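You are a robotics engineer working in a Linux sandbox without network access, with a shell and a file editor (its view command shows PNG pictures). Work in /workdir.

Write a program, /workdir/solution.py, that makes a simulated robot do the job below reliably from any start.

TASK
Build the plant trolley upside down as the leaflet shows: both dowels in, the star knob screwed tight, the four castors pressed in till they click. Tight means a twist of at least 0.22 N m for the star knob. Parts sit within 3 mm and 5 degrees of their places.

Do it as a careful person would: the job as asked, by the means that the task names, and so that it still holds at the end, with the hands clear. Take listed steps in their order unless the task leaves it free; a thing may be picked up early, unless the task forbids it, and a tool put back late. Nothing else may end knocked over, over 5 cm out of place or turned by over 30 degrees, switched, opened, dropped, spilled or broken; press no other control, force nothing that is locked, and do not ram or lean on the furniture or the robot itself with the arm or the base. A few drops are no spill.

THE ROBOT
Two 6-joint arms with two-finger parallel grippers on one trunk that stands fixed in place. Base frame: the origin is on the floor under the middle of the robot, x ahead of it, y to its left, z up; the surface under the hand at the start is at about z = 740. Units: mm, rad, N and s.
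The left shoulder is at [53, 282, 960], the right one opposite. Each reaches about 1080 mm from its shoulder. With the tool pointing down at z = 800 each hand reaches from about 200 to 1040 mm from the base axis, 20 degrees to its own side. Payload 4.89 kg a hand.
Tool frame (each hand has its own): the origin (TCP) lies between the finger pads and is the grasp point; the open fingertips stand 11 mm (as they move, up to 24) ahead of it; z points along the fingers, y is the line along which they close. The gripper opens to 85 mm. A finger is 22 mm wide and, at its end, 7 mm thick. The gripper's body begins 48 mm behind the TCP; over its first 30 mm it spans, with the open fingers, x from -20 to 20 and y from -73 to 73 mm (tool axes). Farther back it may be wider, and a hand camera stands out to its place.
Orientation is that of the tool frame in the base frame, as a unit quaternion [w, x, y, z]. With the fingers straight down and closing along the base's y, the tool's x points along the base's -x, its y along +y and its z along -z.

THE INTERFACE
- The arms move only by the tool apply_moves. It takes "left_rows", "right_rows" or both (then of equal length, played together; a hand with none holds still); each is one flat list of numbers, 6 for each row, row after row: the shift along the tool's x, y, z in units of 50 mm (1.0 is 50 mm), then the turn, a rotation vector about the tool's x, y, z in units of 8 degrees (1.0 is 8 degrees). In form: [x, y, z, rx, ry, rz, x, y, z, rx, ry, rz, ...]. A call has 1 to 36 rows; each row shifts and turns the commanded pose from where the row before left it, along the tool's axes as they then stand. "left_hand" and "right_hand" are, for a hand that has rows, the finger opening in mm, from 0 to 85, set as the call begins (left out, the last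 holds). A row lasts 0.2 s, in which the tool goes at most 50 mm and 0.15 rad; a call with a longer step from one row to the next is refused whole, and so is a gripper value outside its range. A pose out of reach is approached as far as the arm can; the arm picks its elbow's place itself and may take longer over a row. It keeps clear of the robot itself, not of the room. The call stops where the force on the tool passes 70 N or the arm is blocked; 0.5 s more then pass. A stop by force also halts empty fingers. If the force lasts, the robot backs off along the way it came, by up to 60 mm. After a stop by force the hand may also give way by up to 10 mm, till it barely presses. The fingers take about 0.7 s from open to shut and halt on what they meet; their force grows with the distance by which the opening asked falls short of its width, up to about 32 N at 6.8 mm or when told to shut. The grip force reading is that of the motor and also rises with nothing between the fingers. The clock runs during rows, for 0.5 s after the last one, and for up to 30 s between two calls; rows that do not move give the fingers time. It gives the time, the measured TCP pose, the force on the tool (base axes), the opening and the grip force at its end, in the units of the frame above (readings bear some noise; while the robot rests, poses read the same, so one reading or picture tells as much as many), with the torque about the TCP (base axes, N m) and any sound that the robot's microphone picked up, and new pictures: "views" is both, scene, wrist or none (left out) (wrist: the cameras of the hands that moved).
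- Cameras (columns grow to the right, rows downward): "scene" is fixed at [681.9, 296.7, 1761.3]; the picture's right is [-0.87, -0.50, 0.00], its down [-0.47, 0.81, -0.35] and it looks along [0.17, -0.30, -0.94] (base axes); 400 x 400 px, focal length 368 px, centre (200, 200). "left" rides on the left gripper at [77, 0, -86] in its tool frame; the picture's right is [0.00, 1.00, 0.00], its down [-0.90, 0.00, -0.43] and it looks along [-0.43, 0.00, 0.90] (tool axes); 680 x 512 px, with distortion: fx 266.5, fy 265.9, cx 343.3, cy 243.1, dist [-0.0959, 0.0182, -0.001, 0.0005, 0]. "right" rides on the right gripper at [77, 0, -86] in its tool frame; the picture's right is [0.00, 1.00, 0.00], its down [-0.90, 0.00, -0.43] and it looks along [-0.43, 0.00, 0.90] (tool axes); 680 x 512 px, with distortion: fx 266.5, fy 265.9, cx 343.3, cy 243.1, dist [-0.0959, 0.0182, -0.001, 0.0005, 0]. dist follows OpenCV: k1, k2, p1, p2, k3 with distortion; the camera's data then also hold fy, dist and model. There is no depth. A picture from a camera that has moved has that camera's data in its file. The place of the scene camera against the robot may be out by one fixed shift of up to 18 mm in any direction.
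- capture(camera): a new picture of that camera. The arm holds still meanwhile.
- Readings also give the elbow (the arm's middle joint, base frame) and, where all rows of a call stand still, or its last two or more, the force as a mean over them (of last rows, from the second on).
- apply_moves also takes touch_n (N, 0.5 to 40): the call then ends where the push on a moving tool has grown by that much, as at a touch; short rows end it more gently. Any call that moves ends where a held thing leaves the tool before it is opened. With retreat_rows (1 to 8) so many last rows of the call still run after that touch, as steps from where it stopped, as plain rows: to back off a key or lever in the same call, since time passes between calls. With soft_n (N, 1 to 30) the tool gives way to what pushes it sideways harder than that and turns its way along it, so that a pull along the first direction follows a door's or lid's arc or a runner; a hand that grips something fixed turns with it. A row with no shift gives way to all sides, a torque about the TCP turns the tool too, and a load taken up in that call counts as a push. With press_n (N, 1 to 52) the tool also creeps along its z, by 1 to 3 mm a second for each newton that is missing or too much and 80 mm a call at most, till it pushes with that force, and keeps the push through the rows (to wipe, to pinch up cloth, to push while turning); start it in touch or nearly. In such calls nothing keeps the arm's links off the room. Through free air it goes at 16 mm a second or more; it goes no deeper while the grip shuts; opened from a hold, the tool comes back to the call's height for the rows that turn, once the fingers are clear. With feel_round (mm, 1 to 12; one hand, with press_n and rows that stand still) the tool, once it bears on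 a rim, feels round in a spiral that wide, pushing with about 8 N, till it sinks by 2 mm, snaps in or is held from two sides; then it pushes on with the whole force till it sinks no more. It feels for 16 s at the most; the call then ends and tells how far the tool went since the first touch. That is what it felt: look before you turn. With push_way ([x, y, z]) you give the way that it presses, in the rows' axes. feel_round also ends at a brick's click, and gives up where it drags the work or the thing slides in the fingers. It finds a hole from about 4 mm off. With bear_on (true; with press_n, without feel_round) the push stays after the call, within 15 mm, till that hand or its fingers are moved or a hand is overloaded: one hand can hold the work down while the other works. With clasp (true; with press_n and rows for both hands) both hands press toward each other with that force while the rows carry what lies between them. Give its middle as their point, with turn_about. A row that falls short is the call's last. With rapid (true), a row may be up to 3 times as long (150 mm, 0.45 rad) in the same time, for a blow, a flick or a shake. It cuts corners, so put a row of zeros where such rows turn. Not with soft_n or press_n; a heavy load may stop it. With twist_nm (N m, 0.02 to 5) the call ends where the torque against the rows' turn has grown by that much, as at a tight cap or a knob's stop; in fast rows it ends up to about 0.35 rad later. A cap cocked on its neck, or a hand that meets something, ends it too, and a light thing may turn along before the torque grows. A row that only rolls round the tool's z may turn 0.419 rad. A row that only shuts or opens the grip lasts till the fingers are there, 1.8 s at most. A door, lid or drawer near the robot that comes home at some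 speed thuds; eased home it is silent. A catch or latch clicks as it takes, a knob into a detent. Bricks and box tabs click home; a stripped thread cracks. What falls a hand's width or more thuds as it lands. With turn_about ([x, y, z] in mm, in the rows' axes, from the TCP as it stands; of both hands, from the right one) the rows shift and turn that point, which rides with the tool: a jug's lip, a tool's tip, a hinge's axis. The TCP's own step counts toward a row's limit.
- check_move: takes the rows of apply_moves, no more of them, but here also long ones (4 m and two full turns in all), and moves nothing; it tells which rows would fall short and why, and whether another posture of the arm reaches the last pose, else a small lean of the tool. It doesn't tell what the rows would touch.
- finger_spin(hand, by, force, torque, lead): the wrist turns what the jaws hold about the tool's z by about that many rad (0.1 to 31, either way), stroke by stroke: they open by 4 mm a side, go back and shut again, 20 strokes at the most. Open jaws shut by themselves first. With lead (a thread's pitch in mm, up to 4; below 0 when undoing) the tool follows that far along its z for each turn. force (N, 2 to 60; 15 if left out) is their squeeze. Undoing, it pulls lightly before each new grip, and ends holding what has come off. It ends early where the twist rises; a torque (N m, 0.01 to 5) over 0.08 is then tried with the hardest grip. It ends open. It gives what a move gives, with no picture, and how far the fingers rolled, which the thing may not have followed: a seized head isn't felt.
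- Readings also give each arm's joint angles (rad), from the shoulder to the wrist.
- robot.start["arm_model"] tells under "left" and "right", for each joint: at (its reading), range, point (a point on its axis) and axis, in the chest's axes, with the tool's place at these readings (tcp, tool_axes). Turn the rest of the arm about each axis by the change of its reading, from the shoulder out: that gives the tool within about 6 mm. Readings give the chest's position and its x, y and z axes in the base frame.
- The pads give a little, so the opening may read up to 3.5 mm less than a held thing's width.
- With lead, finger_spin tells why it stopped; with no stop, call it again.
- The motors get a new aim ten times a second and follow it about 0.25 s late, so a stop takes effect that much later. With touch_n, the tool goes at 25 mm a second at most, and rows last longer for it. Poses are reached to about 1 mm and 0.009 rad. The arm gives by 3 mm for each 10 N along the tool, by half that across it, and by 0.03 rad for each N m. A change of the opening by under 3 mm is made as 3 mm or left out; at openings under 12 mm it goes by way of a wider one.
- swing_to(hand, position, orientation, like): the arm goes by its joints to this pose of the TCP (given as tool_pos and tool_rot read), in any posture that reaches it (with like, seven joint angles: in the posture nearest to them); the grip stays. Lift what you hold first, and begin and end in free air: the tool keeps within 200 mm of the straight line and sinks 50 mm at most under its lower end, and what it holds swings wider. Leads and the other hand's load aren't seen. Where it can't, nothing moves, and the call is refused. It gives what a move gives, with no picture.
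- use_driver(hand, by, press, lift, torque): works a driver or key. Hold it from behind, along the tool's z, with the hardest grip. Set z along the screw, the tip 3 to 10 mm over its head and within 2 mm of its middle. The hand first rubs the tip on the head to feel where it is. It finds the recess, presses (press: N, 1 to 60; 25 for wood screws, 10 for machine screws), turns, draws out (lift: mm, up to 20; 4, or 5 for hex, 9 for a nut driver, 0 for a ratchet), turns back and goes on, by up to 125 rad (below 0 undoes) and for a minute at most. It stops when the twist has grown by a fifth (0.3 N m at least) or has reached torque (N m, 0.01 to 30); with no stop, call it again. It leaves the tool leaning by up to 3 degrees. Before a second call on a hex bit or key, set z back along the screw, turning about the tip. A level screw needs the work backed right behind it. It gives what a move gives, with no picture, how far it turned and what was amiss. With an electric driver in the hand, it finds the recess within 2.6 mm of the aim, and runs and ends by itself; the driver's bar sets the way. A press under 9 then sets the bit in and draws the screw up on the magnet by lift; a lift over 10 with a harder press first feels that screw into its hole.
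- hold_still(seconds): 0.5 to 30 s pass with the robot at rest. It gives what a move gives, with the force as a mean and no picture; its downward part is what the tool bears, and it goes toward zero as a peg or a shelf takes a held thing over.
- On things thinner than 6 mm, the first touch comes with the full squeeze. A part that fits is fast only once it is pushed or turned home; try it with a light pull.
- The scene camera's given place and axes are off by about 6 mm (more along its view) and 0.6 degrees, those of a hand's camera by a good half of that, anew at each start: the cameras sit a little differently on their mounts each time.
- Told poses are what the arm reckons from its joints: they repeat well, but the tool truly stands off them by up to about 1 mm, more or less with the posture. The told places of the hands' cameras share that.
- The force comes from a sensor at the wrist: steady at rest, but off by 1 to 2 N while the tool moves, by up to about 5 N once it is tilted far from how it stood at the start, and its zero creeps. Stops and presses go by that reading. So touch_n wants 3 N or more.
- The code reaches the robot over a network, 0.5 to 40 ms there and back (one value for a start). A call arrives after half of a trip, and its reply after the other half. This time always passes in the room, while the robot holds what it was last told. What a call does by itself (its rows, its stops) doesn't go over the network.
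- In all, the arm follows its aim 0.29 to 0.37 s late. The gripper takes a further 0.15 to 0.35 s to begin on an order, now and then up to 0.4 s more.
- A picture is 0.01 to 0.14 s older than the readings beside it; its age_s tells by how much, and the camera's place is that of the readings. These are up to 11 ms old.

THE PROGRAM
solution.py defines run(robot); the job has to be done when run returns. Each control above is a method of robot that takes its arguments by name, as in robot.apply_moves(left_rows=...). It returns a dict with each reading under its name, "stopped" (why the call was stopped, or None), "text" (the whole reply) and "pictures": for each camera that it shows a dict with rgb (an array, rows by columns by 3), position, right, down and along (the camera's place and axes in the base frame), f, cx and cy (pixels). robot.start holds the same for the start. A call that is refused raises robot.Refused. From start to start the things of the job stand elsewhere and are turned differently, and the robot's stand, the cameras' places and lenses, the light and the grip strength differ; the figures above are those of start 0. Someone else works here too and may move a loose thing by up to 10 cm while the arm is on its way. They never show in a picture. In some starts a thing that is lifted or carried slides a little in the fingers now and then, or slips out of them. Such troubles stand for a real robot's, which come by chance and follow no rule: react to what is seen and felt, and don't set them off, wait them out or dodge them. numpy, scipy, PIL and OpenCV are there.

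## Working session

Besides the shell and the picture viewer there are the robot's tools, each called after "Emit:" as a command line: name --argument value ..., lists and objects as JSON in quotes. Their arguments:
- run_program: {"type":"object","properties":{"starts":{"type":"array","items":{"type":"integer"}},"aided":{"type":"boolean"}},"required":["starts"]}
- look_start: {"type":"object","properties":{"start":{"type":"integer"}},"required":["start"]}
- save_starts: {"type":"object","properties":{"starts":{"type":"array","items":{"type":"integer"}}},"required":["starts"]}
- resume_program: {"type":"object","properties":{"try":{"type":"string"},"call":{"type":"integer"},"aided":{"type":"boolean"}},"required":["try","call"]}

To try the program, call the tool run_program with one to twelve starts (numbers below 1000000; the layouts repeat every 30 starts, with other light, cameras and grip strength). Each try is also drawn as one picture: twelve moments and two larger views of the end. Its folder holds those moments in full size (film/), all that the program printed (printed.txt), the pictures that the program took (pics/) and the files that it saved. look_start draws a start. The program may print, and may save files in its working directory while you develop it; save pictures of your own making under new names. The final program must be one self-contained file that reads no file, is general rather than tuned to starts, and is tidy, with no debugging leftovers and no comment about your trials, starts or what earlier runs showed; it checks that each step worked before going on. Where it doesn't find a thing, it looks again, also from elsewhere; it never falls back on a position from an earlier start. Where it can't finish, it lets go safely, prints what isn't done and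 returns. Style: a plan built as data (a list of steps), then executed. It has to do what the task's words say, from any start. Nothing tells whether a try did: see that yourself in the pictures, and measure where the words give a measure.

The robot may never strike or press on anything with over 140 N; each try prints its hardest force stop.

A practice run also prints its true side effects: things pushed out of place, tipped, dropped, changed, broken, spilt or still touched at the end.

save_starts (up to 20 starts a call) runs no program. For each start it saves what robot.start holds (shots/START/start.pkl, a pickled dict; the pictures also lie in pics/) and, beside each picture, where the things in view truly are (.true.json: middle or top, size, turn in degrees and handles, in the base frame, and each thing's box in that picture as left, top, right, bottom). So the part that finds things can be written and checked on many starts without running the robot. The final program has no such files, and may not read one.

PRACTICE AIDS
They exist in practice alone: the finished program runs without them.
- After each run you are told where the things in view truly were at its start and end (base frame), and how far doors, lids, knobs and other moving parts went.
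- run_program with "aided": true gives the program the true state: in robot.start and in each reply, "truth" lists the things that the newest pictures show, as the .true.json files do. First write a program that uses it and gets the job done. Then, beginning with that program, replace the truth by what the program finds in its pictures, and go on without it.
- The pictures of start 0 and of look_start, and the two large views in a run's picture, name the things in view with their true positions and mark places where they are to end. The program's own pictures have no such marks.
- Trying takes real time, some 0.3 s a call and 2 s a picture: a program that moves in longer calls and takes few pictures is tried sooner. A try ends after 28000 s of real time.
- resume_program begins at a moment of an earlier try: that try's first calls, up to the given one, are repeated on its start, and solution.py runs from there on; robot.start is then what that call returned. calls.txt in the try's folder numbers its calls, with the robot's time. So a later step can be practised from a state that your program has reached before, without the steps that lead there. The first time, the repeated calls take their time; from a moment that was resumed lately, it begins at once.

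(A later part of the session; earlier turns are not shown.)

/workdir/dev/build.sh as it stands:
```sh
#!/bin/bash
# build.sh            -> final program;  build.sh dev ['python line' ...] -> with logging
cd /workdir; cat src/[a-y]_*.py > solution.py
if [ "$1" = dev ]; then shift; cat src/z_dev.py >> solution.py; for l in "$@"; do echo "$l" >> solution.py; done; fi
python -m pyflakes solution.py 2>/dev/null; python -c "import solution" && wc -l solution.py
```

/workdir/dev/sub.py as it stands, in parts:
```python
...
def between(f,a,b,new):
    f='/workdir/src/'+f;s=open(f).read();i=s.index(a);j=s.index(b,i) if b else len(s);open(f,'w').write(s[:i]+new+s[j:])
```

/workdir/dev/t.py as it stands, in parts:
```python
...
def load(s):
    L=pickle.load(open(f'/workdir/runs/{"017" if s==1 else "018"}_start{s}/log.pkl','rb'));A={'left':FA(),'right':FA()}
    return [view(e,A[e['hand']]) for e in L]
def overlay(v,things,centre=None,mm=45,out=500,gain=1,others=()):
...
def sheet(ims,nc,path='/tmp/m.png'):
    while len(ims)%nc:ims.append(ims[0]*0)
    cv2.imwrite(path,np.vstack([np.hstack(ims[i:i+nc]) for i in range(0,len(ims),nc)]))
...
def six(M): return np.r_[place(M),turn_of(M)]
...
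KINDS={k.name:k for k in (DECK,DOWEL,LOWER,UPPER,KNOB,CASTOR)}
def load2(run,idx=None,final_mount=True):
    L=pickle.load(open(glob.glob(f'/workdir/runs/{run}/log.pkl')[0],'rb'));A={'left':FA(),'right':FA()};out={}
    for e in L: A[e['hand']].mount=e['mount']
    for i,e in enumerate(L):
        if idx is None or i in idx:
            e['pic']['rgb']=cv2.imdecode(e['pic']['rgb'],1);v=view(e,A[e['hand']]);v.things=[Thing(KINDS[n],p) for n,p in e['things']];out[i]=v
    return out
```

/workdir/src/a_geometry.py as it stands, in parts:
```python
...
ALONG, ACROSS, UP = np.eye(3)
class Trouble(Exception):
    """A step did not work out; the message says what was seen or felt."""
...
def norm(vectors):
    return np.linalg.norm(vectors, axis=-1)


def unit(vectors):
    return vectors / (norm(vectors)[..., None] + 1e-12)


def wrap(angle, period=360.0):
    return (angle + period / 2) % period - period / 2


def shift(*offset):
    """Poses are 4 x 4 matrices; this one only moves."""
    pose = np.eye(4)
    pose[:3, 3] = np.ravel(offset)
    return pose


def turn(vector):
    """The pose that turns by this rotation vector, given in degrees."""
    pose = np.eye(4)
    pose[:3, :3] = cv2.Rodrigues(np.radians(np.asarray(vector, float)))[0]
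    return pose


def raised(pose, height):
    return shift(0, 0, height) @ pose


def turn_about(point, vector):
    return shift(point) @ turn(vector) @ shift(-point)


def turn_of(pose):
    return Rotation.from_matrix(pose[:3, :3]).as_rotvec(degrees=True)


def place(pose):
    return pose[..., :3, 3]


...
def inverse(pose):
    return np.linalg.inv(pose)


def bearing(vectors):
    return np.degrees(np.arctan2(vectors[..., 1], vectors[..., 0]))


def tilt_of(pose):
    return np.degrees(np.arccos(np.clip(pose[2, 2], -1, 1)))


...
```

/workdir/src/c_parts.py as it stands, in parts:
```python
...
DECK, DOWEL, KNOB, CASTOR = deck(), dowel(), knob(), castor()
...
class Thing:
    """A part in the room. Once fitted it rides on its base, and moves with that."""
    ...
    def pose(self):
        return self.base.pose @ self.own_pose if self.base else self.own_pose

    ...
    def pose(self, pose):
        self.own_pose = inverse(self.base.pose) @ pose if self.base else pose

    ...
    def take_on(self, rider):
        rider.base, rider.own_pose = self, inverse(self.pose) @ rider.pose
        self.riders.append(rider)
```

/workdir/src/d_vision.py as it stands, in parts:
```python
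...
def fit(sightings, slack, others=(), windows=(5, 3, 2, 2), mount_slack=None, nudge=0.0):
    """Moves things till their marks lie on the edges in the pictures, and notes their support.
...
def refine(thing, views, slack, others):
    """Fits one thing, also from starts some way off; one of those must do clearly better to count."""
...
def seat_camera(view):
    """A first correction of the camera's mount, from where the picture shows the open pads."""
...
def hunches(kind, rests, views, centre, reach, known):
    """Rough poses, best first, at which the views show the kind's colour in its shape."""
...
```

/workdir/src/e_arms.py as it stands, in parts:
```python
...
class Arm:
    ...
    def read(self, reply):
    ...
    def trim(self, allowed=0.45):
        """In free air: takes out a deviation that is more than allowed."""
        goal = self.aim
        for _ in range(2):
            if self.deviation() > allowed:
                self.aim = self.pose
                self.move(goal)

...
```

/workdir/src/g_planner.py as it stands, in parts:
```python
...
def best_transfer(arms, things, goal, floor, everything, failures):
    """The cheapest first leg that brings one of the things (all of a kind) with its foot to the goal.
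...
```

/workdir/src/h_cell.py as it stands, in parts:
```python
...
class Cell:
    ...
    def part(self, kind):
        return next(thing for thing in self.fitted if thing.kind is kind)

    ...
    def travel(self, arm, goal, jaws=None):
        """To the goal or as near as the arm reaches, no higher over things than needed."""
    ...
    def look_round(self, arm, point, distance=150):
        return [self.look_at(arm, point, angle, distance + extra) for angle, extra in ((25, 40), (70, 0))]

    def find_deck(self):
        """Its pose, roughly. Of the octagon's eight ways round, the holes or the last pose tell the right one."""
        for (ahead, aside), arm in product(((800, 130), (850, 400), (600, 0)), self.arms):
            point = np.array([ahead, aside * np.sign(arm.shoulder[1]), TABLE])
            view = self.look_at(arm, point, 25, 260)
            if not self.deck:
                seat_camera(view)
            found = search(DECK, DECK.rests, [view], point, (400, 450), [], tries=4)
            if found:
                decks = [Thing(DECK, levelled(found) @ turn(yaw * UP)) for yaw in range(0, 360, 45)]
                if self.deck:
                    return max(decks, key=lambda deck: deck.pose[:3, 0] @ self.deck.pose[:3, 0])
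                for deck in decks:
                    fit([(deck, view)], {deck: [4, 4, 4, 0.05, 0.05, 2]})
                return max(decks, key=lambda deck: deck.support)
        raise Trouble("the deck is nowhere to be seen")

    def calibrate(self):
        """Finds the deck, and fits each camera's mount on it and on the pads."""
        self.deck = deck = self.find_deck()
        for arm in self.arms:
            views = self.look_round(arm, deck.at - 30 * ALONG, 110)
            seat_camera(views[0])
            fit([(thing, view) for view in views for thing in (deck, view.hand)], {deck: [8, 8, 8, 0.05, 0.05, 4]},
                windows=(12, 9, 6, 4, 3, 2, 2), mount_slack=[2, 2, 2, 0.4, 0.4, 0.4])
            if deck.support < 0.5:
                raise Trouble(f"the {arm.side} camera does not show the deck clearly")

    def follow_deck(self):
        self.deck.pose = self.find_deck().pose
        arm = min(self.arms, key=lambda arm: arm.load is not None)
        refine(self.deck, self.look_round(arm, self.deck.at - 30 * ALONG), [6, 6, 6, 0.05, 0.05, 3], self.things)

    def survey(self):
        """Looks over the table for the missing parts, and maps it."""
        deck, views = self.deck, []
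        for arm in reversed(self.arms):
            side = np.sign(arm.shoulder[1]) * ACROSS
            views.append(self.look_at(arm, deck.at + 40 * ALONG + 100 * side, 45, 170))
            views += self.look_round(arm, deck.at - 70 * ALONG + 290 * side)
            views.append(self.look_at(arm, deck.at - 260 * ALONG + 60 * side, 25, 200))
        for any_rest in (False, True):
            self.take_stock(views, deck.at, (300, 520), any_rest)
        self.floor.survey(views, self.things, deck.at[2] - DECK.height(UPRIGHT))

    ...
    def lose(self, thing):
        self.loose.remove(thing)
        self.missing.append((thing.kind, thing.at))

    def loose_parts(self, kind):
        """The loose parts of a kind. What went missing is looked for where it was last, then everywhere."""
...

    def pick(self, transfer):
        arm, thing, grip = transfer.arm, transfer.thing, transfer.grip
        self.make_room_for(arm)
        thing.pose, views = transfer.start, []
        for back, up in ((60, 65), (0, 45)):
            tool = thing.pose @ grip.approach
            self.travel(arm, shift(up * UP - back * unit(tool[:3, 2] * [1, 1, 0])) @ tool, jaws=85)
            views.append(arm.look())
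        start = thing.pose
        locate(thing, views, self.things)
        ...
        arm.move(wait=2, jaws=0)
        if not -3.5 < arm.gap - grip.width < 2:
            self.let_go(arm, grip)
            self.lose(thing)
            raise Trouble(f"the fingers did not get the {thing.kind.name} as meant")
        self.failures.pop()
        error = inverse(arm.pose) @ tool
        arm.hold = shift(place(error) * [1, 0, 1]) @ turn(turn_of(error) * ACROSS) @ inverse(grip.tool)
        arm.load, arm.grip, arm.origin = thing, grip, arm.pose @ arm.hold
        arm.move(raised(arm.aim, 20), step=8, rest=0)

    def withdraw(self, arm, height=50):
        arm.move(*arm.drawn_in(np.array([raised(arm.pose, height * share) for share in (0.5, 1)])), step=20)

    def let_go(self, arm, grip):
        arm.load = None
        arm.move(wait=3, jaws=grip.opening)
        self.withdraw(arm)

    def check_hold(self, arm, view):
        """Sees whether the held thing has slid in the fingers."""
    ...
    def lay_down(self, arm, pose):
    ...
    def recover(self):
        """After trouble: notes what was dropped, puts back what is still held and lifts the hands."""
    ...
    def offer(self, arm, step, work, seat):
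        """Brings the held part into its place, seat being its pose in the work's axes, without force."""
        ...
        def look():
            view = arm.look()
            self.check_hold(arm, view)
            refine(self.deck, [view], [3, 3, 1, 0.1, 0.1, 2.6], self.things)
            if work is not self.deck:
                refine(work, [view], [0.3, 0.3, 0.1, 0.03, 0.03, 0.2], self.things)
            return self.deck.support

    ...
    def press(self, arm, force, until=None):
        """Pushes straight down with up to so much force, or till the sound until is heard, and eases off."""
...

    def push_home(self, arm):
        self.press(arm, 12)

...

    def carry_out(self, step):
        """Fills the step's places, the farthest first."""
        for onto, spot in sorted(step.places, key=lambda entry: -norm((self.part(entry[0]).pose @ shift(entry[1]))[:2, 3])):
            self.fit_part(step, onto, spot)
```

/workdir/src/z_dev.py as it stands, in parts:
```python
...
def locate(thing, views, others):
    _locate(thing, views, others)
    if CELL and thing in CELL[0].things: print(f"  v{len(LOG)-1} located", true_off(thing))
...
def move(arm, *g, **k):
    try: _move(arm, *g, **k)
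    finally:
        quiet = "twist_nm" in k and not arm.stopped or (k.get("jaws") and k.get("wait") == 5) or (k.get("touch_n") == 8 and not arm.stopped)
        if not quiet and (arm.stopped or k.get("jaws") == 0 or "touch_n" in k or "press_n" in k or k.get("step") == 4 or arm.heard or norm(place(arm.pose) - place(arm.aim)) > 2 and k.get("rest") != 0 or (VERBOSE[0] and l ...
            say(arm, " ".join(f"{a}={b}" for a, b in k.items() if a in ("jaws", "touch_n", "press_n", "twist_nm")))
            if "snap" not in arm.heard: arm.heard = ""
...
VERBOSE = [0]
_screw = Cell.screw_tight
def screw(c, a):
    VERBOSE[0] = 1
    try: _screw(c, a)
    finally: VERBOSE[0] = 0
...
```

```bash
cd /workdir; cat src/z_dev.py dev/t.py; cat runs/024_start11/printed.txt | cut -c1-220 | head -120
```

```text
# ================= development only
import pickle, time, traceback
np.set_printoptions(precision=1, suppress=True, linewidth=220)
LOG, TRUTH, CALLS = [], [], [0]
NAMES = {"deck": "trolley deck", "dowel": "locating dowel", "castor": "stem castor"}
TRUE_CENTRE = {"deck": (0, 0, 6), "star knob": (0, 0, -5.2), "castor": (-2.25, 0, -13.1)}
DROPS = {}      # {(kind name, nth travel while held): share of the way}
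STOP_AFTER = None
def six(M): return np.r_[place(M), turn_of(M)]
def true_off(thing):
    c = carry(thing.pose, np.array([TRUE_CENTRE.get(thing.kind.name, (0, 0, 0))], float))[0]
    s = f"{thing.kind.name} at {thing.at} yaw {bearing(thing.pose[:3,0]):.1f} tilt {tilt_of(thing.pose):.1f} sup {thing.support:.2f}"
    t = [x for x in TRUTH if x["name"] == NAMES.get(thing.kind.name, thing.kind.name)]
    if not t: return s
    x = min(t, key=lambda x: norm(np.array(x["centre"]) - c))
    d = c - x["centre"]
    return s + f" | err {d} true yaw {x['yaw']} tilt {x['tilt']}" + (" <<<<" if norm(d) > 2.5 else "")
class Spy:
    def __init__(s, r): s.r = r; s.start = r.start; s.Refused = r.Refused
    def __getattr__(s, n):
        def f(**k):
            o = getattr(s.r, n)(**k); CALLS[0] += 1; s.last = o
            if n == "capture":
                t = o.get("truth"); TRUTH[:] = (t["things"] if isinstance(t, dict) else t) or []
            return o
        return f
def say(arm, tag):
    print(f"  [{CALLS[0]} {arm.robot.last['clock']:.0f}s] {arm.side[0]} {tag} p{place(arm.pose)} e{place(arm.pose)-place(arm.aim)} er{turn_of(arm.pose@inverse(arm.aim))} F{arm.force} gap {arm.gap} spare {arm.posture(arm.pose)[1]:.0f} roll {arm.posture(arm.pose)[2]:.0f}", (arm.stopped or "").split("): ")[-1][:50 if "touch" in tag else 90], arm.heard)
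def hook(owner, name, before=None, after=None):
    old = getattr(owner, name) if owner else globals()[name]
    def new(*a, **k):
        if before: before(*a, **k)
        r = old(*a, **k)
        if after: after(r, *a, **k)
        return r
    setattr(owner, name, new) if owner else globals().__setitem__(name, new)
def logged(view, arm):
    pic = arm.robot.last["pictures"][arm.side]
    LOG.append(dict(hand=arm.side, pic={**pic, "rgb": cv2.imencode(".png", pic["rgb"])[1]}, p=place(arm.pose), R=arm.pose[:3, :3], gap=arm.gap, truth=list(TRUTH), mount=arm.mount, call=CALLS[0],
                    things=[(t.kind.name, t.pose) for t in CELL[0].things], load=arm.load and (arm.load.kind.name, arm.hold)))
CELL = []
hook(Cell, "__init__", after=lambda r, c, *a: CELL.append(c))
hook(Arm, "look", after=logged)
def surveyed(r, c):
    for a in c.arms: print("  mount", a.side, six(a.mount).round(2).tolist())
    for t in c.things: print("  found", t.kind.name, t.at, round(bearing(t.pose[:3, 0]), 1), round(tilt_of(t.pose), 1), round(t.support, 2))
    print("  missing", [k.name for k, _ in c.missing], "views", len(LOG), "cpu", round(time.process_time()))
    if STOP_AFTER == "survey": raise KeyboardInterrupt
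hook(Cell, "survey", after=surveyed)
def chosen(t, *a):
    g = t.grip; f = lambda T: f"az {bearing(T[:3,2]):.0f} lean {180-tilt_of(T):.0f} cam {T[2,0]:.1f} spare {t.arm.posture(T)[1]:.0f} roll {t.arm.posture(T)[2]:.0f}"
    print(f"PLAN {t.thing.kind.name} {t.thing.at} {t.arm.side} cost {t.cost:.2f} w {g.width} slant {g.slant} | {f(t.start@g.approach)} -> {place(t.end)} {f(t.end@g.tool)}", "" if t.final else "LAY DOWN")
hook(None, "best_transfer", after=chosen)
_locate = locate
def locate(thing, views, others):
    _locate(thing, views, others)
    if CELL and thing in CELL[0].things: print(f"  v{len(LOG)-1} located", true_off(thing))
hook(Cell, "check_hold", before=lambda c, a, v: setattr(a, "h0", a.hold), after=lambda r, c, a, v: print(f"  v{len(LOG)-1} hold d{six(a.hold@inverse(a.h0))}", true_off(a.load)))
WORK=[0]
hook(Cell,"offer",before=lambda c,a,s,w,seat:WORK.__setitem__(0,w))
_refine = refine
def refine(thing, views, slack, others):
    p = thing.pose; _refine(thing, views, slack, others)
    if CELL and thing in CELL[0].fitted and (len(views)==1 and thing is WORK[0] or thing.support<.6): print(f"  v{len(LOG)-1} work d{thing.at-place(p)}", true_off(thing))
_move = Arm.move
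def move(arm, *g, **k):
    try: _move(arm, *g, **k)
    finally:
        quiet = "twist_nm" in k and not arm.stopped or (k.get("jaws") and k.get("wait") == 5) or (k.get("touch_n") == 8 and not arm.stopped)
        if not quiet and (arm.stopped or k.get("jaws") == 0 or "touch_n" in k or "press_n" in k or k.get("step") == 4 or arm.heard or norm(place(arm.pose) - place(arm.aim)) > 2 and k.get("rest") != 0 or (VERBOSE[0] and len(g) == 1)):
            say(arm, " ".join(f"{a}={b}" for a, b in k.items() if a in ("jaws", "touch_n", "press_n", "twist_nm")))
            if "snap" not in arm.heard: arm.heard = ""
Arm.move = move
VERBOSE = [0]
_screw = Cell.screw_tight
def screw(c, a):
    VERBOSE[0] = 1
    try: _screw(c, a)
    finally: VERBOSE[0] = 0
PLAN[3].fasten = screw
hook(Cell, "confirm", before=lambda c, a, *r: setattr(a, "heard", ""))
_run = run
def run(robot):
    try: _run(Spy(robot))
    except KeyboardInterrupt: pass
    except Exception: print(traceback.format_exc())
    finally:
        print("calls", CALLS[0], "views", len(LOG), "cpu", round(time.process_time()))
        pickle.dump(LOG, open("log.pkl", "wb"))
import pickle,glob,time,sys,types
exec(''.join(open(f).read() for f in sorted(glob.glob('/workdir/src/[a-y]_*.py'))))
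DEBUG=0
np.set_printoptions(precision=2,suppress=True,linewidth=200)
class FA:
    def __init__(s):s.mount=np.eye(4);s.load=None
def view(e,arm):
    arm.pose=shift(e['p']);arm.pose[:3,:3]=e['R'];arm.gap=e['gap'];v=View(e['pic'],arm);v.rgb=e['pic']['rgb'];v.e=e;return v
def load(s):
    L=pickle.load(open(f'/workdir/runs/{"017" if s==1 else "018"}_start{s}/log.pkl','rb'));A={'left':FA(),'right':FA()}
    return [view(e,A[e['hand']]) for e in L]
def overlay(v,things,centre=None,mm=45,out=500,gain=1,others=()):
    if centre is None: s=out/680;M=np.array([[s,0,0],[0,s,0.]]);size=(out,int(512*s))
    else:
        u,w=v.project(np.array(centre,float));s=out/2/(mm*266/norm(centre-place(v.camera))*1.1);M=np.array([[s,0,out/2-u*s],[0,s,out/2-w*s]]);size=(out,out)
    im=cv2.warpAffine(v.rgb[:,:,::-1],M,size,flags=cv2.INTER_CUBIC)
    if gain!=1:im=np.clip((im-45.)*gain,0,255).astype(np.uint8)
    for t in things:
        P,_=v.outline(t,others)
        for q in v.project(P)@M[:,:2].T+M[:,2]: cv2.circle(im,(int(q[0]*16),int(q[1]*16)),16 if s>1.5 else 8,(0,255,0),-1,cv2.LINE_AA,4)
    return im
def sheet(ims,nc,path='/tmp/m.png'):
    while len(ims)%nc:ims.append(ims[0]*0)
    cv2.imwrite(path,np.vstack([np.hstack(ims[i:i+nc]) for i in range(0,len(ims),nc)]))
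def nominal():
    T=lambda sh,p,yaw:Thing(sh,shift(p)@turn(yaw*UP))
    return dict(deck=T(DECK,(965,40,770),90),low=T(LOWER,(935,302,774),0),up=T(UPPER,(935,388,774),0),d0=T(DOWEL,(840,230,768),0),d1=T(DOWEL,(900,230,768),0),knob=T(KNOB,(850,-130,771.7),0),
      **{f'c{i}':T(CASTOR,(x,y-11,803),-90) for i,(x,y) in enumerate([(845,-215),(925,-215),(845,-300),(925,-300)])})
def six(M): return np.r_[place(M),turn_of(M)]
from scipy.spatial import cKDTree
def shapefit(make,x,cases,ws=(6,5,4,3,2,2),lam=20):
    x=np.array(x,float)
    for w in ws:
        sh=make(x);D=[cKDTree(make(x+d*.02).edges[:,0]) for d in np.eye(len(x))];A=[];B=[]
        for pose,v in cases:
            t=Thing(sh,pose);P,T=v.outline(t,())
            if len(P)<5:continue
            m,st,G=v.measure(P,T,w);G=G@pose[:3,:3];L=carry(inverse(pose),P)
            J=np.array([(np.clip(d.data[d.query(L)[1]]-L,-.05,.05)*G).sum(1)/.02 for d in D]).T
            k=np.sqrt(st/(1+(3*m/w)**2));A.append(J*k[:,None]);B.append(m*k)
        A=np.vstack(A);B=np.concatenate(B);x=x+np.linalg.solve(A.T@A+np.eye(len(x))*lam,A.T@B)
    print(x,round(B.std(),3),len(B));return x
MOUNTS=pickle.load(open('/workdir/dev/mounts.pkl','rb'))
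KINDS={k.name:k for k in (DECK,DOWEL,LOWER,UPPER,KNOB,CASTOR)}
def load2(run,idx=None,final_mount=True):
    L=pickle.load(open(glob.glob(f'/workdir/runs/{run}/log.pkl')[0],'rb'));A={'left':FA(),'right':FA()};out={}
    for e in L: A[e['hand']].mount=e['mount']
    for i,e in enumerate(L):
        if idx is None or i in idx:
            e['pic']['rgb']=cv2.imdecode(e['pic']['rgb'],1);v=view(e,A[e['hand']]);v.things=[Thing(KINDS[n],p) for n,p in e['things']];out[i]=v
    return out
  mount left [1.98, -1.14, -0.91, -0.12, -0.21, -0.16]
  mount right [-5.53, 0.82, 1.82, 0.07, 0.27, 0.22]
  found deck [965.1  40.4 769.6] -90.1 0.1 0.91
  found dowel [840.7 229.7 770.6] -0.2 0.0 0.71
  found lower batten [936.2 301.8 775.4] -0.1 0.0 0.87
  found upper batten [936.2 387.9 775.4] -0.0 0.0 0.94
  found star knob [ 850.1 -130.2  771.9] -0.1 0.0 0.75
  found castor [ 924.5 -226.   803.5] -90.7 0.0 0.74
  found castor [ 844.8 -311.   803.1] -89.9 0.0 0.72
  found castor [ 924.4 -310.7  803.7] -91.3 0.0 0.72
  found castor [ 845.  -226.   803.4] -90.2 0.0 0.7
  found dowel [900.9 229.5 769.9] 0.0 0.0 0.71
  missing [] views 13 cpu 54
PLAN dowel [840.7 229.7 770.6] left cost 0.01 w 10 slant 0.0 | az -40 lean 35 cam 0.6 spare 244 roll 142 -> [965.2 100.4 772.5] az -50 lean 35 cam 0.6 spare 80 roll 141 
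  v14 located dowel at [840.4 229.1 768.5] yaw -40.3 tilt 0.0 sup 0.67 | err [ 0.4 -0.9  0.5] true yaw -90.0 tilt 0
  [39 112s] l jaws=0 p[834.1 233.6 795.6] e[-0.2 -0.6  0. ] er[ 0.2 -0.2 -0.3] F[ 1.3  0.7 -0.5] gap 10.0 spare 244 roll 142  
  v15 hold d[-0.3  0.  -0.3 -0.  -0.  -0. ] dowel at [934.9 135.1 807.3] yaw -50.1 tilt 0.2 sup 0.74 | err [-0.1  0.1  0.3] true yaw -99.0 tilt 1
  v15 work d[ 0.3 -0.5  1.5] deck at [965.5  39.9 771.1] yaw -90.1 tilt 0.2 sup 0.92 | err [ 0.4 -0.1  1.1] true yaw -90.0 tilt 0
  v16 hold d[ 0. -0.  0.  0.  0.  0.] dowel at [966.4  99.4 792.1] yaw -50.1 tilt 0.4 sup 0.73 | err [ 0.4 -0.6  1.1] true yaw -99.0 tilt 2
  v16 work d[ 0.1 -0.1  0.1] deck at [965.5  39.9 771.2] yaw -90.1 tilt 0.2 sup 0.94 | err [ 0.5 -0.1  1.2] true yaw -90.0 tilt 0
  [47 123s] l touch_n=5 p[960.7 105.7 800.6] e[-0.2  0.2  2.5] er[-0.  -0.3 -0.1] F[ 0.4 -0.6  4.3] gap 9.6 spare 81 roll 141  
  [48 125s] l  p[960.9 105.8 800.4] e[0.  0.3 5.8] er[-0.2 -0.5 -0.2] F[-0.6 -0.6  9.8] gap 9.6 spare 81 roll 141  
  [49 126s] l  p[961.  105.8 800.3] e[0.1 0.3 7.4] er[-0.2 -0.5 -0.2] F[-1.4 -0.4 11.7] gap 9.6 spare 81 roll 141  
  v18 located dowel at [965.8 100.  770.5] yaw -50.2 tilt 0.0 sup 0.65 | err [ 0.8  0.  -2.5] true yaw -98.0 tilt 0 <<<<
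PLAN dowel [900.9 229.5 769.9] left cost 0.01 w 10 slant 0.0 | az -30 lean 35 cam 0.6 spare 192 roll 154 -> [965.5 -20.2 774.3] az -45 lean 35 cam 0.6 spare 44 roll 154 
  v20 located dowel at [901.2 229.3 770.2] yaw -29.9 tilt 0.0 sup 0.66 | err [ 1.2 -0.7  2.2] true yaw -90.0 tilt 0 <<<<
  [66 154s] l jaws=0 p[895.3 233.8 797.5] e[1.  0.6 0.3] er[0.2 0.1 0. ] F[ 0.2 -0.3 -0.2] gap 10.0 spare 190 roll 154  
  v21 hold d[-0.3  0.1 -0.2 -0.  -0.  -0. ] dowel at [933.5  11.8 809.1] yaw -44.9 tilt 0.4 sup 0.65 | err [ 0.5 -0.2  2.1] true yaw -105.0 tilt 2
  v21 work d[ 0.  -0.  -0.1] deck at [965.6  39.8 771. ] yaw -90.1 tilt 0.3 sup 0.92 | err [ 0.6 -0.2  1. ] true yaw -90.0 tilt 0
  v22 hold d[-0.1  0.  -0.  -0.  -0.  -0. ] dowel at [965.2 -20.5 792.2] yaw -44.9 tilt 0.3 sup 0.63 | err [ 0.2 -0.5  2.2] true yaw -105.0 tilt 2
  v22 work d[ 0.   0.1 -0.1] deck at [965.6  39.9 770.9] yaw -90.1 tilt 0.3 sup 0.97 | err [ 0.6 -0.1  0.9] true yaw -90.0 tilt 0
  [73 164s] l touch_n=5 p[961.4 -15.3 802.4] e[0. 0. 0.] er[0. 0. 0.] F[ 0.2 -0.7  1.4] gap 10.0 spare 42 roll 154 the force on the tool changed by as much as was as 
  [74 166s] l  p[961.3 -15.4 802.2] e[-0.1 -0.1  5.8] er[-0.2 -0.2 -0. ] F[-0.5 -0.4  9. ] gap 10.0 spare 43 roll 154  
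  [75 167s] l  p[961.2 -15.5 802.1] e[-0.2 -0.2  7.4] er[-0.3 -0.4 -0.2] F[-1.8  0.2 12.6] gap 10.0 spare 44 roll 154  
  v24 located dowel at [966.1 -20.2 769.7] yaw -44.8 tilt 0.0 sup 0.57 | err [ 1.1 -0.2 -3.3] true yaw -105.0 tilt 0 <<<<
done: put in the dowels
PLAN lower batten [936.2 301.8 775.4] left cost 0.82 w 40 slant -12 | az -12 lean 45 cam 0.7 spare 236 roll 168 -> [965.7  40.  779.9] az -90 lean 45 cam 0.7 spare 8 roll 92 
  v26 located lower batten at [935.5 301.8 775.9] yaw -0.0 tilt 0.0 sup 0.86 | err [ 0.5 -0.2  1.9] true yaw 0.0 tilt 0
  [92 195s] l jaws=0 p[884.5 301.7 794.9] e[ 0.1 -0.1  1.4] er[0.1 0.3 0. ] F[ 0.9 -0.4  2.6] gap 40.0 spare 237 roll 168  
  v27 hold d[-1.1 -0.4 -0.2  0.2  0.2 -0.3] lower batten at [966.1  85.8 830.1] yaw -89.8 tilt 0.2 sup 0.83 | err [0.1 0.8 1.1] true yaw -90.0 tilt 0
  v27 work d[ 0.2 -0.1  0. ] deck at [965.9  39.9 771. ] yaw -90.0 tilt 0.3 sup 0.96 | err [ 0.9 -0.1  1. ] true yaw -90.0 tilt 0
  v28 hold d[-0.4  0.   0.2  0.   0.2 -0. ] lower batten at [962.6  41.2 814.3] yaw -89.8 tilt 0.2 sup 0.84 | err [0.6 1.2 1.3] true yaw -90.0 tilt 0
  v28 work d[-0.2  0.   0.2] deck at [965.7  39.9 771.1] yaw -90.1 tilt 0.3 sup 0.97 | err [ 0.7 -0.1  1.1] true yaw -90.0 tilt 0
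  [100 209s] l touch_n=5 p[965.1  89.9 800.1] e[0. 0. 0.] er[0. 0. 0.] F[ 0.9 -0.6  1.5] gap 40.0 spare 7 roll 92 the force on the tool changed by as much as was as 
  [101 210s] l  p[965.1  90.  800. ] e[-0.   0.1  5.9] er[-0.2 -0.1  0. ] F[ 0.6 -0.6 11.3] gap 40.0 spare 7 roll 92  
  [102 212s] l  p[965.2  90.  799.8] e[0.1 0.1 7.3] er[-0.3  0.   0.1] F[ 1.1 -0.8 12. ] gap 40.0 spare 7 roll 92  
  v30 located lower batten at [965.8  39.8 780.6] yaw -90.3 tilt 0.0 sup 0.88 | err [0.8 0.8 1.6] true yaw -90.0 tilt 0
done: lay the lower batten over stud and dowels
PLAN upper batten [936.2 387.9 775.4] left cost 0.60 w 40 slant 18 | az 18 lean 40 cam 0.6 spare 222 roll -170 -> [965.8  39.8 780.6] az -0 lean 40 cam 0.6 spare 109 roll -166 
  v32 located upper batten at [935.6 387.5 775.4] yaw -0.0 tilt 0.0 sup 0.97 | err [ 0.6 -0.5  1.4] true yaw 0.0 tilt 0
  [120 245s] l jaws=0 p[886.6 387.7 795.4] e[-0.   0.3  1.7] er[ 0.3 -0.2 -0.2] F[0.4 0.5 2.6] gap 40.0 spare 223 roll -170  
  [122 246s] l jaws=None p[886.3 388.  813.6] e[0. 0. 0.] er[ 0.  0. -0.] F[ 0.4 -0.3 -0.9] gap 0.0 spare 224 roll -170 the held thing left the tool; the commanded pose is now the measured one 
lay the upper batten across it: the upper batten slipped out of the fingers
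PLAN upper batten [933.2 400.7 774.9] left cost 0.14 w 40 slant 0 | az 19 lean 40 cam 0.6 spare 221 roll -168 -> [965.8  39.8 780.6] az -0 lean 40 cam 0.6 spare 109 roll -166 
  v36 located upper batten at [932.8 400.8 775.1] yaw 19.1 tilt 0.0 sup 0.90 | err [ 0.8 -0.2  1.1] true yaw 19.0 tilt 0
  [135 271s] l jaws=0 p[886.7 384.8 793.7] e[0.1 0.1 0.3] er[ 0.1  0.2 -0. ] F[-0.5  0.1 -0.1] gap 40.0 spare 221 roll -168  
  v37 hold d[-0.3 -0.1  0.1  0.1  0.3 -0.2] upper batten at [920.6  39.9 832.4] yaw -0.3 tilt 0.1 sup 0.94 | err [ 0.6 -0.1  1.4] true yaw 0.0 tilt 0
  v37 work d[-0.  -0.2 -0.1] lower batten at [965.4  39.1 780.5] yaw -90.4 tilt 0.1 sup 0.93 | err [0.4 0.1 1.5] true yaw -90.0 tilt 0
  v38 hold d[-0.1  0.4  0.3 -0.1  0.2  0.1] upper batten at [965.   38.5 815.8] yaw -0.3 tilt 0.2 sup 0.91 | err [-0.  -0.5  0.8] true yaw 0.0 tilt 0
  v38 work d[ 0.  -0.1 -0.1] lower batten at [965.4  38.8 780.6] yaw -90.4 tilt 0.1 sup 0.89 | err [ 0.4 -0.2  1.6] true yaw -90.0 tilt 0
  [144 287s] l touch_n=5 p[916.8  39.8 799. ] e[0. 0. 0.] er[-0.  0. -0.] F[1.5 0.1 1.5] gap 40.0 spare 107 roll -166 the force on the tool changed by as much as was as 
  [145 288s] l  p[916.7  39.7 798.9] e[-0.1 -0.1  5.9] er[-0.1 -0.3 -0. ] F[-0.9  0.8  9.4] gap 40.0 spare 108 roll -166  
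  [146 290s] l  p[916.7  39.7 798.8] e[-0.2 -0.1  7.4] er[-0.1 -0.5 -0. ] F[-1.7  1.4 10.3] gap 40.0 spare 108 roll -166  
  v40 located upper batten at [965.7  39.  780.8] yaw -0.4 tilt 0.0 sup 0.97 | err [ 0.7 -1.   1.8] true yaw 0.0 tilt 0
done: lay the upper batten across it
PLAN star knob [ 850.1 -130.2  771.9] left cost 0.65 w 35.5 slant 0.0 | az -60 lean 45 cam 0.7 spare 101 roll 149 -> [965.5  39.6 806. ] az -26 lean 45 cam 0.7 spare 97 roll 170 
  v42 located star knob at [ 850.6 -130.   773.4] yaw -60.0 tilt 0.0 sup 0.74 | err [0.6 0.  2.2] true yaw 0.0 tilt 0
  [164 324s] l jaws=0 p[ 845.8 -121.4  783. ] e[-0.1  0.3 -0.4] er[-0.2  0.4 -0.3] F[ 0.6  0.  -0.2] gap 35.6 spare 101 roll 149  
  v43 hold d[-3.   0.3  2.3 -0.   0.7  0. ] star knob at [924.5  59.4 835. ] yaw -26.2 tilt 0.9 sup 0.79 | err [-0.5  0.3  0.8] true yaw 34.0 tilt 6
  v43 work d[-0.1  0.1 -0.1] deck at [965.5  39.7 771.1] yaw -90.0 tilt 0.4 sup 0.95 | err [ 0.5 -0.3  1.1] true yaw -90.0 tilt 0
  v44 hold d[ 0.   0.2 -0.1 -0.   0.   0. ] star knob at [966.3  39.9 823. ] yaw -25.7 tilt 0.7 sup 0.79 | err [-0.7 -0.1  0.8] true yaw 34.0 tilt 5
  v44 work d[-0.  -0.1 -0. ] deck at [965.5  39.6 771.1] yaw -90.0 tilt 0.4 sup 0.92 | err [ 0.5 -0.4  1.1] true yaw -90.0 tilt 0
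  [172 336s] l touch_n=5 p[957.2  44.1 826.1] e[0. 0. 0.] er[-0.  0.  0.] F[ 1.2 -0.3  0.4] gap 35.6 spare 96 roll 170 the force on the tool changed by as much as was as 
  [173 339s] l  p[965.3  49.3 825.7] e[0.2 0.5 3.8] er[-0.1 -0.1 -0. ] F[3.4 0.1 6.5] gap 35.6 spare 9 roll 101  
  [174 340s] l  p[965.4  49.3 825.8] e[ 0.3  0.5 -0.1] er[-0.  -0.1 -0.2] F[-0.4  0.2  0.4] gap 35.6 spare 8 roll 101  
  [175 341s] l  p[965.5  48.8 827.5] e[ 0.4 -0.1 -2.5] er[ 0.1  0.  -0.1] F[ 0.4  0.1 -7.8] gap 35.6 spare 8 roll 101  
  [176 342s] l  p[965.8  48.2 825.8] e[ 0.7 -0.6 -0.1] er[-0.1 -0.2 -0.2] F[ 1.1 -2.2  0.1] gap 35.6 spare 8 roll 101  
  [248 648s] l jaws=0 twist_nm=0.45 p[959.7  47.8 819. ] e[0. 0. 0.] er[-0. -0.  0.] F[ 0.6 -1.2  0.5] gap 35.6 spare 72 roll 139 the torque grew by the amount asked; the commanded pose is now the measured one 
  [249 650s] l  p[961.4  48.2 819. ] e[0.4 0.4 0.6] er[-0.  -0.   2.1] F[ 3.2 -0.4  0.4] gap 35.6 spare 70 roll 138  
  [250 651s] l  p[961.4  47.7 819. ] e[ 0.  -0.2  0.5] er[-0.1  0.3  1.6] F[-7.8  1.4 -0.5] gap 35.6 spare 65 roll 135  
  [251 653s] l  p[961.6  47.7 818.9] e[-0.1 -0.4  0.4] er[0.  0.5 2.1] F[-12.5   3.3   1.5] gap 36.0 spare 61 roll 133  
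  [252 655s] l  p[962.1  48.4 819.1] e[-0.   0.1  0.6] er[0.1 0.5 2.4] F[-13.6   2.4   0.5] gap 36.0 spare 57 roll 130  
  [253 656s] l  p[962.1  48.1 819. ] e[ 0.1 -0.2  0.5] er[-0.2  0.4  1.6] F[-4.4  0.7 -0.2] gap 36.0 spare 57 roll 130  
  v46 located star knob at [966.4  39.2 807.3] yaw -68.1 tilt 0.0 sup 0.38 | err [ 1.4 -0.8  3.1] true yaw -3.0 tilt 0 <<<<
screw the star knob tight: the star knob is not seen in its place
PLAN star knob [966.1  39.4 805.1] left cost 0.58 w 35.5 slant 0.0 | az -63 lean 45 cam 0.7 spare 63 roll 133 -> [966.7  39.9 805.6] az -26 lean 45 cam 0.7 spare 96 roll 170 
  v50 located star knob at [965.8  39.8 805.5] yaw -62.7 tilt 0.0 sup 0.87 | err [ 0.8 -0.2  1.3] true yaw -3.0 tilt 0
  [273 694s] l jaws=0 p[961.4  47.4 815.3] e[-0.1 -0.9 -0.1] er[0.2 0.1 0.2] F[-0.3  0.9  1.8] gap 35.6 spare 63 roll 133  
  v51 hold d[-0.2  0.1  0.3 -0.   0.   0. ] star knob at [926.4  60.  839.7] yaw -25.9 tilt 0.4 sup 0.58 | err [ 0.4 -0.1  0.5] true yaw 34.0 tilt 0
  v51 work d[-0.   0.1  0.2] deck at [966.7  39.9 771.1] yaw -92.6 tilt 0.3 sup 0.07 | err [ 40.7 -20.1 -32.9] true yaw -55.0 tilt 0 <<<<
screw the star knob tight: the deck is nowhere to be seen
  v58 hold d[-1.3 -0.3  0.9  0.   0.5 -0. ] star knob at [966.2  40.5 826.2] yaw -62.4 tilt 0.8 sup 0.63 | err [ 0.3  0.5 -1. ] true yaw -2.0 tilt 4
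  [303 755s] l touch_n=5 p[961.8  47.8 820.5] e[0. 0. 0.] er[0. 0. 0.] F[ 0.6 -0.3 -7.5] gap 35.6 spare 62 roll 133 the force on the tool changed by as much as was as 
PLAN star knob [965.9  40.5 808.8] left cost 0.55 w 35.5 slant 0.0 | az -62 lean 45 cam 0.7 spare 64 roll 133 -> [966.7  40.  805.8] az -27 lean 45 cam 0.7 spare 96 roll 170 
  v60 located star knob at [966.   39.4 808.9] yaw -62.0 tilt 0.0 sup 0.85 | err [1.  0.4 0.7] true yaw -2.0 tilt 2
  [316 779s] l jaws=0 p[961.1  48.1 819.4] e[-0.4  0.3  0.5] er[-0.3  0.1 -0.2] F[-2.   0.4  0.8] gap 35.6 spare 64 roll 134  
  v61 hold d[-0.3  0.1 -0.  -0.   0.  -0. ] star knob at [926.   60.7 839.1] yaw -26.9 tilt 0.5 sup 0.57 | err [-0.  -0.3 -0.1] true yaw 33.0 tilt 2
  v61 work d[-0.2 -0.5 -1.1] deck at [966.5  39.3 770. ] yaw -92.5 tilt 0.3 sup 0.10 | err [ 40.5 -20.6 -34. ] true yaw -57.0 tilt 2 <<<<
screw the star knob tight: the deck is nowhere to be seen
  v68 hold d[-0.3 -0.  -0.1 -0.  -0.   0. ] star knob at [966.5  40.3 831.3] yaw -62.1 tilt 0.4 sup 0.51 | err [-0.5  0.2  1.1] true yaw -3.0 tilt 4
  [346 840s] l touch_n=5 p[961.5  48.4 821.3] e[0. 0. 0.] er[ 0. -0. -0.] F[-0.2 -1.  -4. ] gap 35.6 spare 63 roll 133 the force on the tool changed by as much as was as 
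PLAN star knob [965.7  40.1 810.4] left cost 0.55 w 35.5 slant 0.0 | az -62 lean 44 cam 0.7 spare 63 roll 133 -> [966.5  39.5 804.7] az -27 lean 45 cam 0.7 spare 96 roll 170 
  v70 located star knob at [966.5  39.6 810.3] yaw -62.9 tilt 0.0 sup 0.85 | err [0.5 0.6 1.1] true yaw -3.0 tilt 2
  [360 866s] l jaws=0 p[962.2  47.4 820.8] e[-0.  -0.6  0.5] er[-0.1 -0.1  0.3] F[ 2.   0.5 -0.1] gap 35.6 spare 63 roll 133  
  v71 hold d[-0.2  0.2  0.  -0.   0.   0. ] star knob at [925.9  58.8 838.4] yaw -26.5 tilt 0.3 sup 0.61 | err [-0.1 -0.2  0.2] true yaw 34.0 tilt 2
  v71 work d[ 0.8 -0.7 -0.9] deck at [967.3  38.6 769.1] yaw -92.9 tilt 0.3 sup 0.11 | err [ 40.3 -20.4 -33.9] true yaw -56.0 tilt 2 <<<<
screw the star knob tight: the deck is nowhere to be seen
  [384 917s] l jaws=None p[960.6  46.6 842. ] e[-1.8 -0.8 -0.9] er[ 0.1  0.  -0.1] F[ 0.7  0.5 -7.3] gap 35.6 spare 64 roll 133  
  v78 hold d[-0.4 -0.3 -0.3  0.  -0.  -0. ] star knob at [967.1  40.3 832.5] yaw -62.7 tilt 0.1 sup 0.54 | err [0.1 0.3 1.3] true yaw -2.0 tilt 4
  [390 925s] l touch_n=5 p[961.8  47.2 821.4] e[0. 0. 0.] er[0. 0. 0.] F[ 1.  -0.3 -5.8] gap 35.6 spare 65 roll 132 the force on the tool changed by as much as was as 
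PLAN star knob [965.9  39.9 810.7] left cost 0.60 w 35.5 slant 0.0 | az -62 lean 45 cam 0.7 spare 65 roll 132 -> [967.3  38.8 803.8] az -25 lean 45 cam 0.7 spare 95 roll 171 
  v80 located star knob at [966.8  38.7 810.7] yaw -62.3 tilt 0.0 sup 0.82 | err [0.8 0.7 0.5] true yaw -2.0 tilt 2
  [401 945s] l jaws=0 p[962.4  47.5 820.9] e[-0.1  0.4  0.1] er[-0.   0.2  0.3] F[-1.4 -0.1  0.9] gap 35.6 spare 63 roll 134  
  v81 hold d[-0.4  0.3 -0.1 -0.   0.   0. ] star knob at [926.2  57.9 837.7] yaw -24.9 tilt 0.6 sup 0.61 | err [ 0.2 -0.1  0.5] true yaw 35.0 tilt 2
  v81 work d[-0.5 -0.1 -0.3] deck at [966.8  38.5 768.8] yaw -93.2 tilt 0.3 sup 0.12 | err [ 39.8 -19.5 -33.2] true yaw -55.0 tilt 2 <<<<
  [421 988s] r jaws=85 p[ 506.6 -118.3  954.7] e[ 0.1 -0.4  2.1] er[0.3 0.1 0. ] F[-1.2  0.3  1. ] gap 85.2 spare 473 roll -143  
screw the star knob tight: the deck is nowhere to be seen
  v88 hold d[-0.3 -0.1  0.1  0.  -0.  -0. ] star knob at [966.6  38.5 832.6] yaw -62.1 tilt 0.3 sup 0.58 | err [-0.4  0.5  0.4] true yaw -1.0 tilt 4
  [430 1003s] l touch_n=5 p[963.1  47.7 822.8] e[0. 0. 0.] er[ 0. -0. -0.] F[ 1.2  0.3 -7.9] gap 35.6 spare 63 roll 133 the force on the tool changed by as much as was as 
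PLAN star knob [967.4  39.4 812.1] left cost 0.59 w 35.5 slant 0.0 | az -62 lean 45 cam 0.7 spare 63 roll 133 -> [966.8  38.7 803.5] az -26 lean 45 cam 0.7 spare 95 roll 171 
```

```bash
cd /workdir; cat > /tmp/a.py <<'EOF'
exec(open('/workdir/dev/t.py').read())
V=load2('024_start11',[43,44,15,16,21,22,18,24])
ims=[]
for i in (43,44):
    v=V[i];n,hold=v.e['load'];t=Thing(KINDS[n],v.hand.pose@hold);v.arm.pose=v.hand.pose;v.arm.load=t
    print([x for x in v.e['truth'] if x['name']=='star knob'])
    p=t.pose
    for sl in ([4,.2,4,.1,5,.15],[4,1,4,5,5,5],[4,1,4,10,10,10]):
        t.pose=p
        for _ in range(3):refine(t,[v],sl,[])
        print(i,sl,six(inverse(v.hand.pose)@t.pose@inverse(hold)),t.at,tilt_of(t.pose),t.support)
    ims.append(overlay(v,[t],t.at,35,450,2))
sheet(ims,2)
EOF
rm -f /tmp/m.png; python /tmp/a.py
```

```text
[{'name': 'star knob', 'centre': [925.0, 59.0, 829.0], 'size': [41.0, 36.0, 23.0], 'yaw': 34.0, 'tilt': 6, 'foot_top_z': [815.0, 843.0]}]
43 [4, 0.2, 4, 0.1, 5, 0.15] [-3.04  0.3   2.27 -0.03  0.68  0.05] [924.46  59.4  835.05] 0.9180692265135798 0.7945015817005293
43 [4, 1, 4, 5, 5, 5] [-3.05  0.35  2.29  0.63  0.65  0.87] [924.51  59.48 835.02] 1.0498619373557796 0.7975905801914102
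43 [4, 1, 4, 10, 10, 10] [-3.06  0.38  2.31  0.81  0.65  1.02] [924.52  59.5  835.  ] 1.2115902301443608 0.7968967897221719
[{'name': 'star knob', 'centre': [967.0, 40.0, 817.0], 'size': [41.0, 36.0, 23.0], 'yaw': 34.0, 'tilt': 5, 'foot_top_z': [803.0, 831.0]}]
44 [4, 0.2, 4, 0.1, 5, 0.15] [ 0.12  0.2  -0.16 -0.04  0.02  0.07] [966.23  39.86 823.09] 0.7048062210830869 0.7906257859764044
44 [4, 1, 4, 5, 5, 5] [-0.66  0.19  0.16 -0.02  2.53  0.29] [966.46  39.78 822.74] 3.188126967829312 0.7799444384474246
44 [4, 1, 4, 10, 10, 10] [ 0.08  0.2  -0.12 -0.04  0.08  0.31] [966.24  39.86 823.05] 0.8384151633816848 0.7882608968224248
```

View /tmp/m.png

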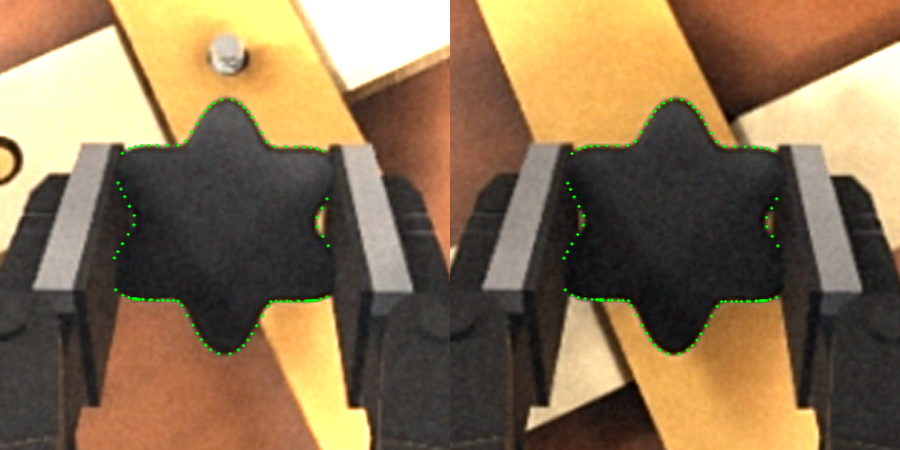

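```bash
cd /workdir; cat > /tmp/a.py <<'EOF'
from dev.sub import *
H='h_cell.py'
sub(H,'    def pick(self, transfer):\n','    def grasp(self, transfer):\n')
sub(H,'''        arm.load, arm.grip, arm.origin = thing, grip, arm.pose @ arm.hold
        arm.move(raised(arm.aim, 20), step=8, rest=0)
''','''        arm.load, arm.grip, arm.origin = thing, grip, arm.pose @ arm.hold

    def holds_fast(self, arm):
        """Tries with a light pull whether the held part is fast to the work."""
        level = raised(arm.aim, arm.push)
        arm.move(level)
        idle = arm.force[2]
        arm.move(raised(level, 4), step=4)
        pull = idle - arm.force[2]
        arm.move(level, step=4)
        return pull > 3
''')
between(H,'    def follow_deck(self):','    def survey(self):','''    def follow_deck(self):
        """Finds the deck anew, with what is on it. It is taken to have turned as little as may be."""
        deck, arm = self.deck, min(self.arms, key=lambda arm: arm.load is not None)
        last, results = deck.pose, []
        views = self.look_round(arm, deck.at, 200)
        for _, hunch in [(0, last)] + hunches(DECK, DECK.rests, views, deck.at, (250, 250), [])[:3]:
            yaw = wrap(bearing(hunch[:3, 0]) - bearing(last[:3, 0]), 45)
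            deck.pose = shift((place(hunch) - place(last)) * [1, 1, 0]) @ last @ turn(yaw * UP)
            fit([(deck, view) for view in views], {deck: [8, 8, 2, 0.02, 0.02, 5]}, self.things, (12, 9, 6, 4, 3, 2, 2))
            results.append((deck.support, deck.pose))
        support, pose = max(results, key=lambda result: result[0])
        deck.pose = pose if support > 0.5 else last

''')
sub(H,'''Of the octagon's eight ways round, the holes or the last pose tell the right one.''','''Of the octagon's eight ways round, the holes tell the right one.''')
sub(H,'''            if not self.deck:
                seat_camera(view)
''','''            seat_camera(view)
''')
sub(H,'''                if self.deck:
                    return max(decks, key=lambda deck: deck.pose[:3, 0] @ self.deck.pose[:3, 0])
''','')
sub(H,'{deck: [8, 8, 8, 0.05, 0.05, 4]}','{deck: [8, 8, 8, 0.01, 0.01, 4]}')
sub(H,'refine(self.deck, [view], [3, 3, 1, 0.1, 0.1, 2.6], self.things)','refine(self.deck, [view], [3, 3, 1, 0.01, 0.01, 2.6], self.things)')
sub(H,'[0.3, 0.3, 0.1, 0.03, 0.03, 0.2]','[0.3, 0.3, 0.05, 0.01, 0.01, 0.2]')
between(H,'    def push_home(self, arm):','    def carry_out(self, step):','''    def push_home(self, arm, home):
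        self.press(arm, 12)

    def click_in(self, arm, home):
        self.press(arm, 33, until="snap")
        if "snap" not in arm.heard and not self.holds_fast(arm):
            raise Trouble(f"the {arm.load.kind.name} did not click")

    def screw_tight(self, arm, home, pitch=1.25):
        """Turns the held knob clockwise, stroke by stroke, till it pries the jaws apart or holds the wrist back.

        Either takes about 0.5 N m. Each stroke begins with the hand as it grips the knob in the pose home.
        """
        knob, grip, stroke = arm.load, arm.grip, arm.load.kind.stroke
        axis, start = knob.at, raised(arm.aim, arm.push)

        def arc(first, last, push=0.0):
            return [raised(turn_about(axis, -angle * UP) @ start, -push - angle * pitch / 360)
                    for angle in np.linspace(first, last, 1 + int(np.ceil(abs(last - first) / 7.5)))[1:]]

        def turned(pose):
            return -turn_of(pose @ inverse(start))[2]

        if not self.holds_fast(arm):
            arm.move(*arc(0, stroke, push=4))
            if not self.holds_fast(arm):
                arm.move(*arc(stroke, 0, push=-6))
                raise Trouble("the thread did not take")
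        start = shift(knob.at - place(home)) @ home @ grip.tool
        arm.load, snug = None, arm.gap
        for _ in range(60):
            arm.move(*arc(turned(arm.aim), 0), wait=5, jaws=grip.opening)
            arm.trim(1.2)
            arm.move(*arc(0, stroke), wait=5, jaws=0, twist_nm=0.45)
            snug = min(snug, arm.gap)
            if arm.gap < grip.width - 4:
                break
            angle, lags, signs = turned(arm.pose) if arm.stopped else stroke, [], 0
            while angle < stroke + 5 and (lags or arm.stopped or snug + 0.6 < arm.gap):
                arm.move(*arc(angle, angle + 2.5))
                angle += 2.5
                lags.append(angle - turned(arm.pose))
                signs = signs + 1 if arm.gap > snug + 0.25 or lags[-1] > lags[0] + 1.2 else 0
                if signs == 2:
                    arm.move(*arc(angle, angle - 1))
                    knob.pose = arm.pose @ inverse(grip.tool)
                    return
            start = raised(start, -stroke * pitch / 360)
        self.let_go(arm, grip)
        raise Trouble("the star knob does not come tight")

    def confirm(self, arm, step, thing, work, seat):
        """Lets go and sees that the part sits in its place. If it was felt to be fast, only its height is in doubt."""
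        self.let_go(arm, arm.grip)
        views = []
        for back in (0, 60):
            self.travel(arm, shift(-back * unit(arm.aim[:3, 2] * [1, 1, 0])) @ arm.aim, jaws=85)
            views.append(arm.look())
        refine(self.deck, views, [2, 2, 1, 0.01, 0.01, 2.6], self.things)
        locate(thing, views, self.things)
        foot = shift(thing.kind.foot)
        error = inverse(work.pose @ seat @ foot) @ thing.pose @ foot
        aside, above = norm(place(error)[:2]), place(error)[2]
        askew = norm(turn_of(error)) if len(thing.kind.yaws) == 2 else tilt_of(error)
        if step.rest:
            if thing.support > 0.55 and above > 4:
                raise Trouble(f"the {thing.kind.name} stands {above:.1f} mm above its place")
        elif thing.support < 0.4:
            self.lose(thing)
            raise Trouble(f"the {thing.kind.name} is not seen in its place")
        elif max(aside, above) > 2.8 or askew > 4.5:
            raise Trouble(f"the {thing.kind.name} sits {max(aside, above):.1f} mm and {askew:.0f} degrees off its place")
        thing.pose = work.pose @ seat @ foot @ turn(bearing(error[:3, 0]) * UP) @ inverse(foot)
        self.loose.remove(thing)
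        self.deck.take_on(thing)

    def fit_part(self, step, onto, spot):
        self.failures = []
        for _ in range(12):
            try:
                things, work = self.loose_parts(step.kind), self.part(onto)
                goal = work.pose @ shift(spot) @ turn(step.yaw * UP)
                there = [thing for thing in things if norm(thing.at - place(goal)) < thing.shape.radius + 10]
                transfer = best_transfer(self.arms, there or things, goal, self.floor, self.things, self.failures)
                arm, seat = transfer.arm, inverse(work.pose) @ transfer.end
                self.grasp(transfer)
                if not (there and step.rest and self.holds_fast(arm)):
                    arm.move(raised(arm.aim, 20), step=8, rest=0)
                    if not transfer.final:
                        self.lay_down(arm, transfer.end)
                        continue
                    self.offer(arm, step, work, seat)
                step.fasten(self, arm, work.pose @ seat)
                return self.confirm(arm, step, transfer.thing, work, seat)
            except Trouble as trouble:
                print(f"{step.name}: {trouble}")
                self.recover()
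        raise Trouble("it failed too often")

''')
Z='z_dev.py'
sub(Z,'def screw(c, a):','def screw(c, a, h):')
sub(Z,'try: _screw(c, a)','try: _screw(c, a, h)')
sub(Z,'F{arm.force} gap','F{arm.force} {"T"+str(arm.torque.round(2).tolist()) if VERBOSE[0] else ""} gap')
EOF
python /tmp/a.py && dev/build.sh dev
```

```text
1389 solution.py
```

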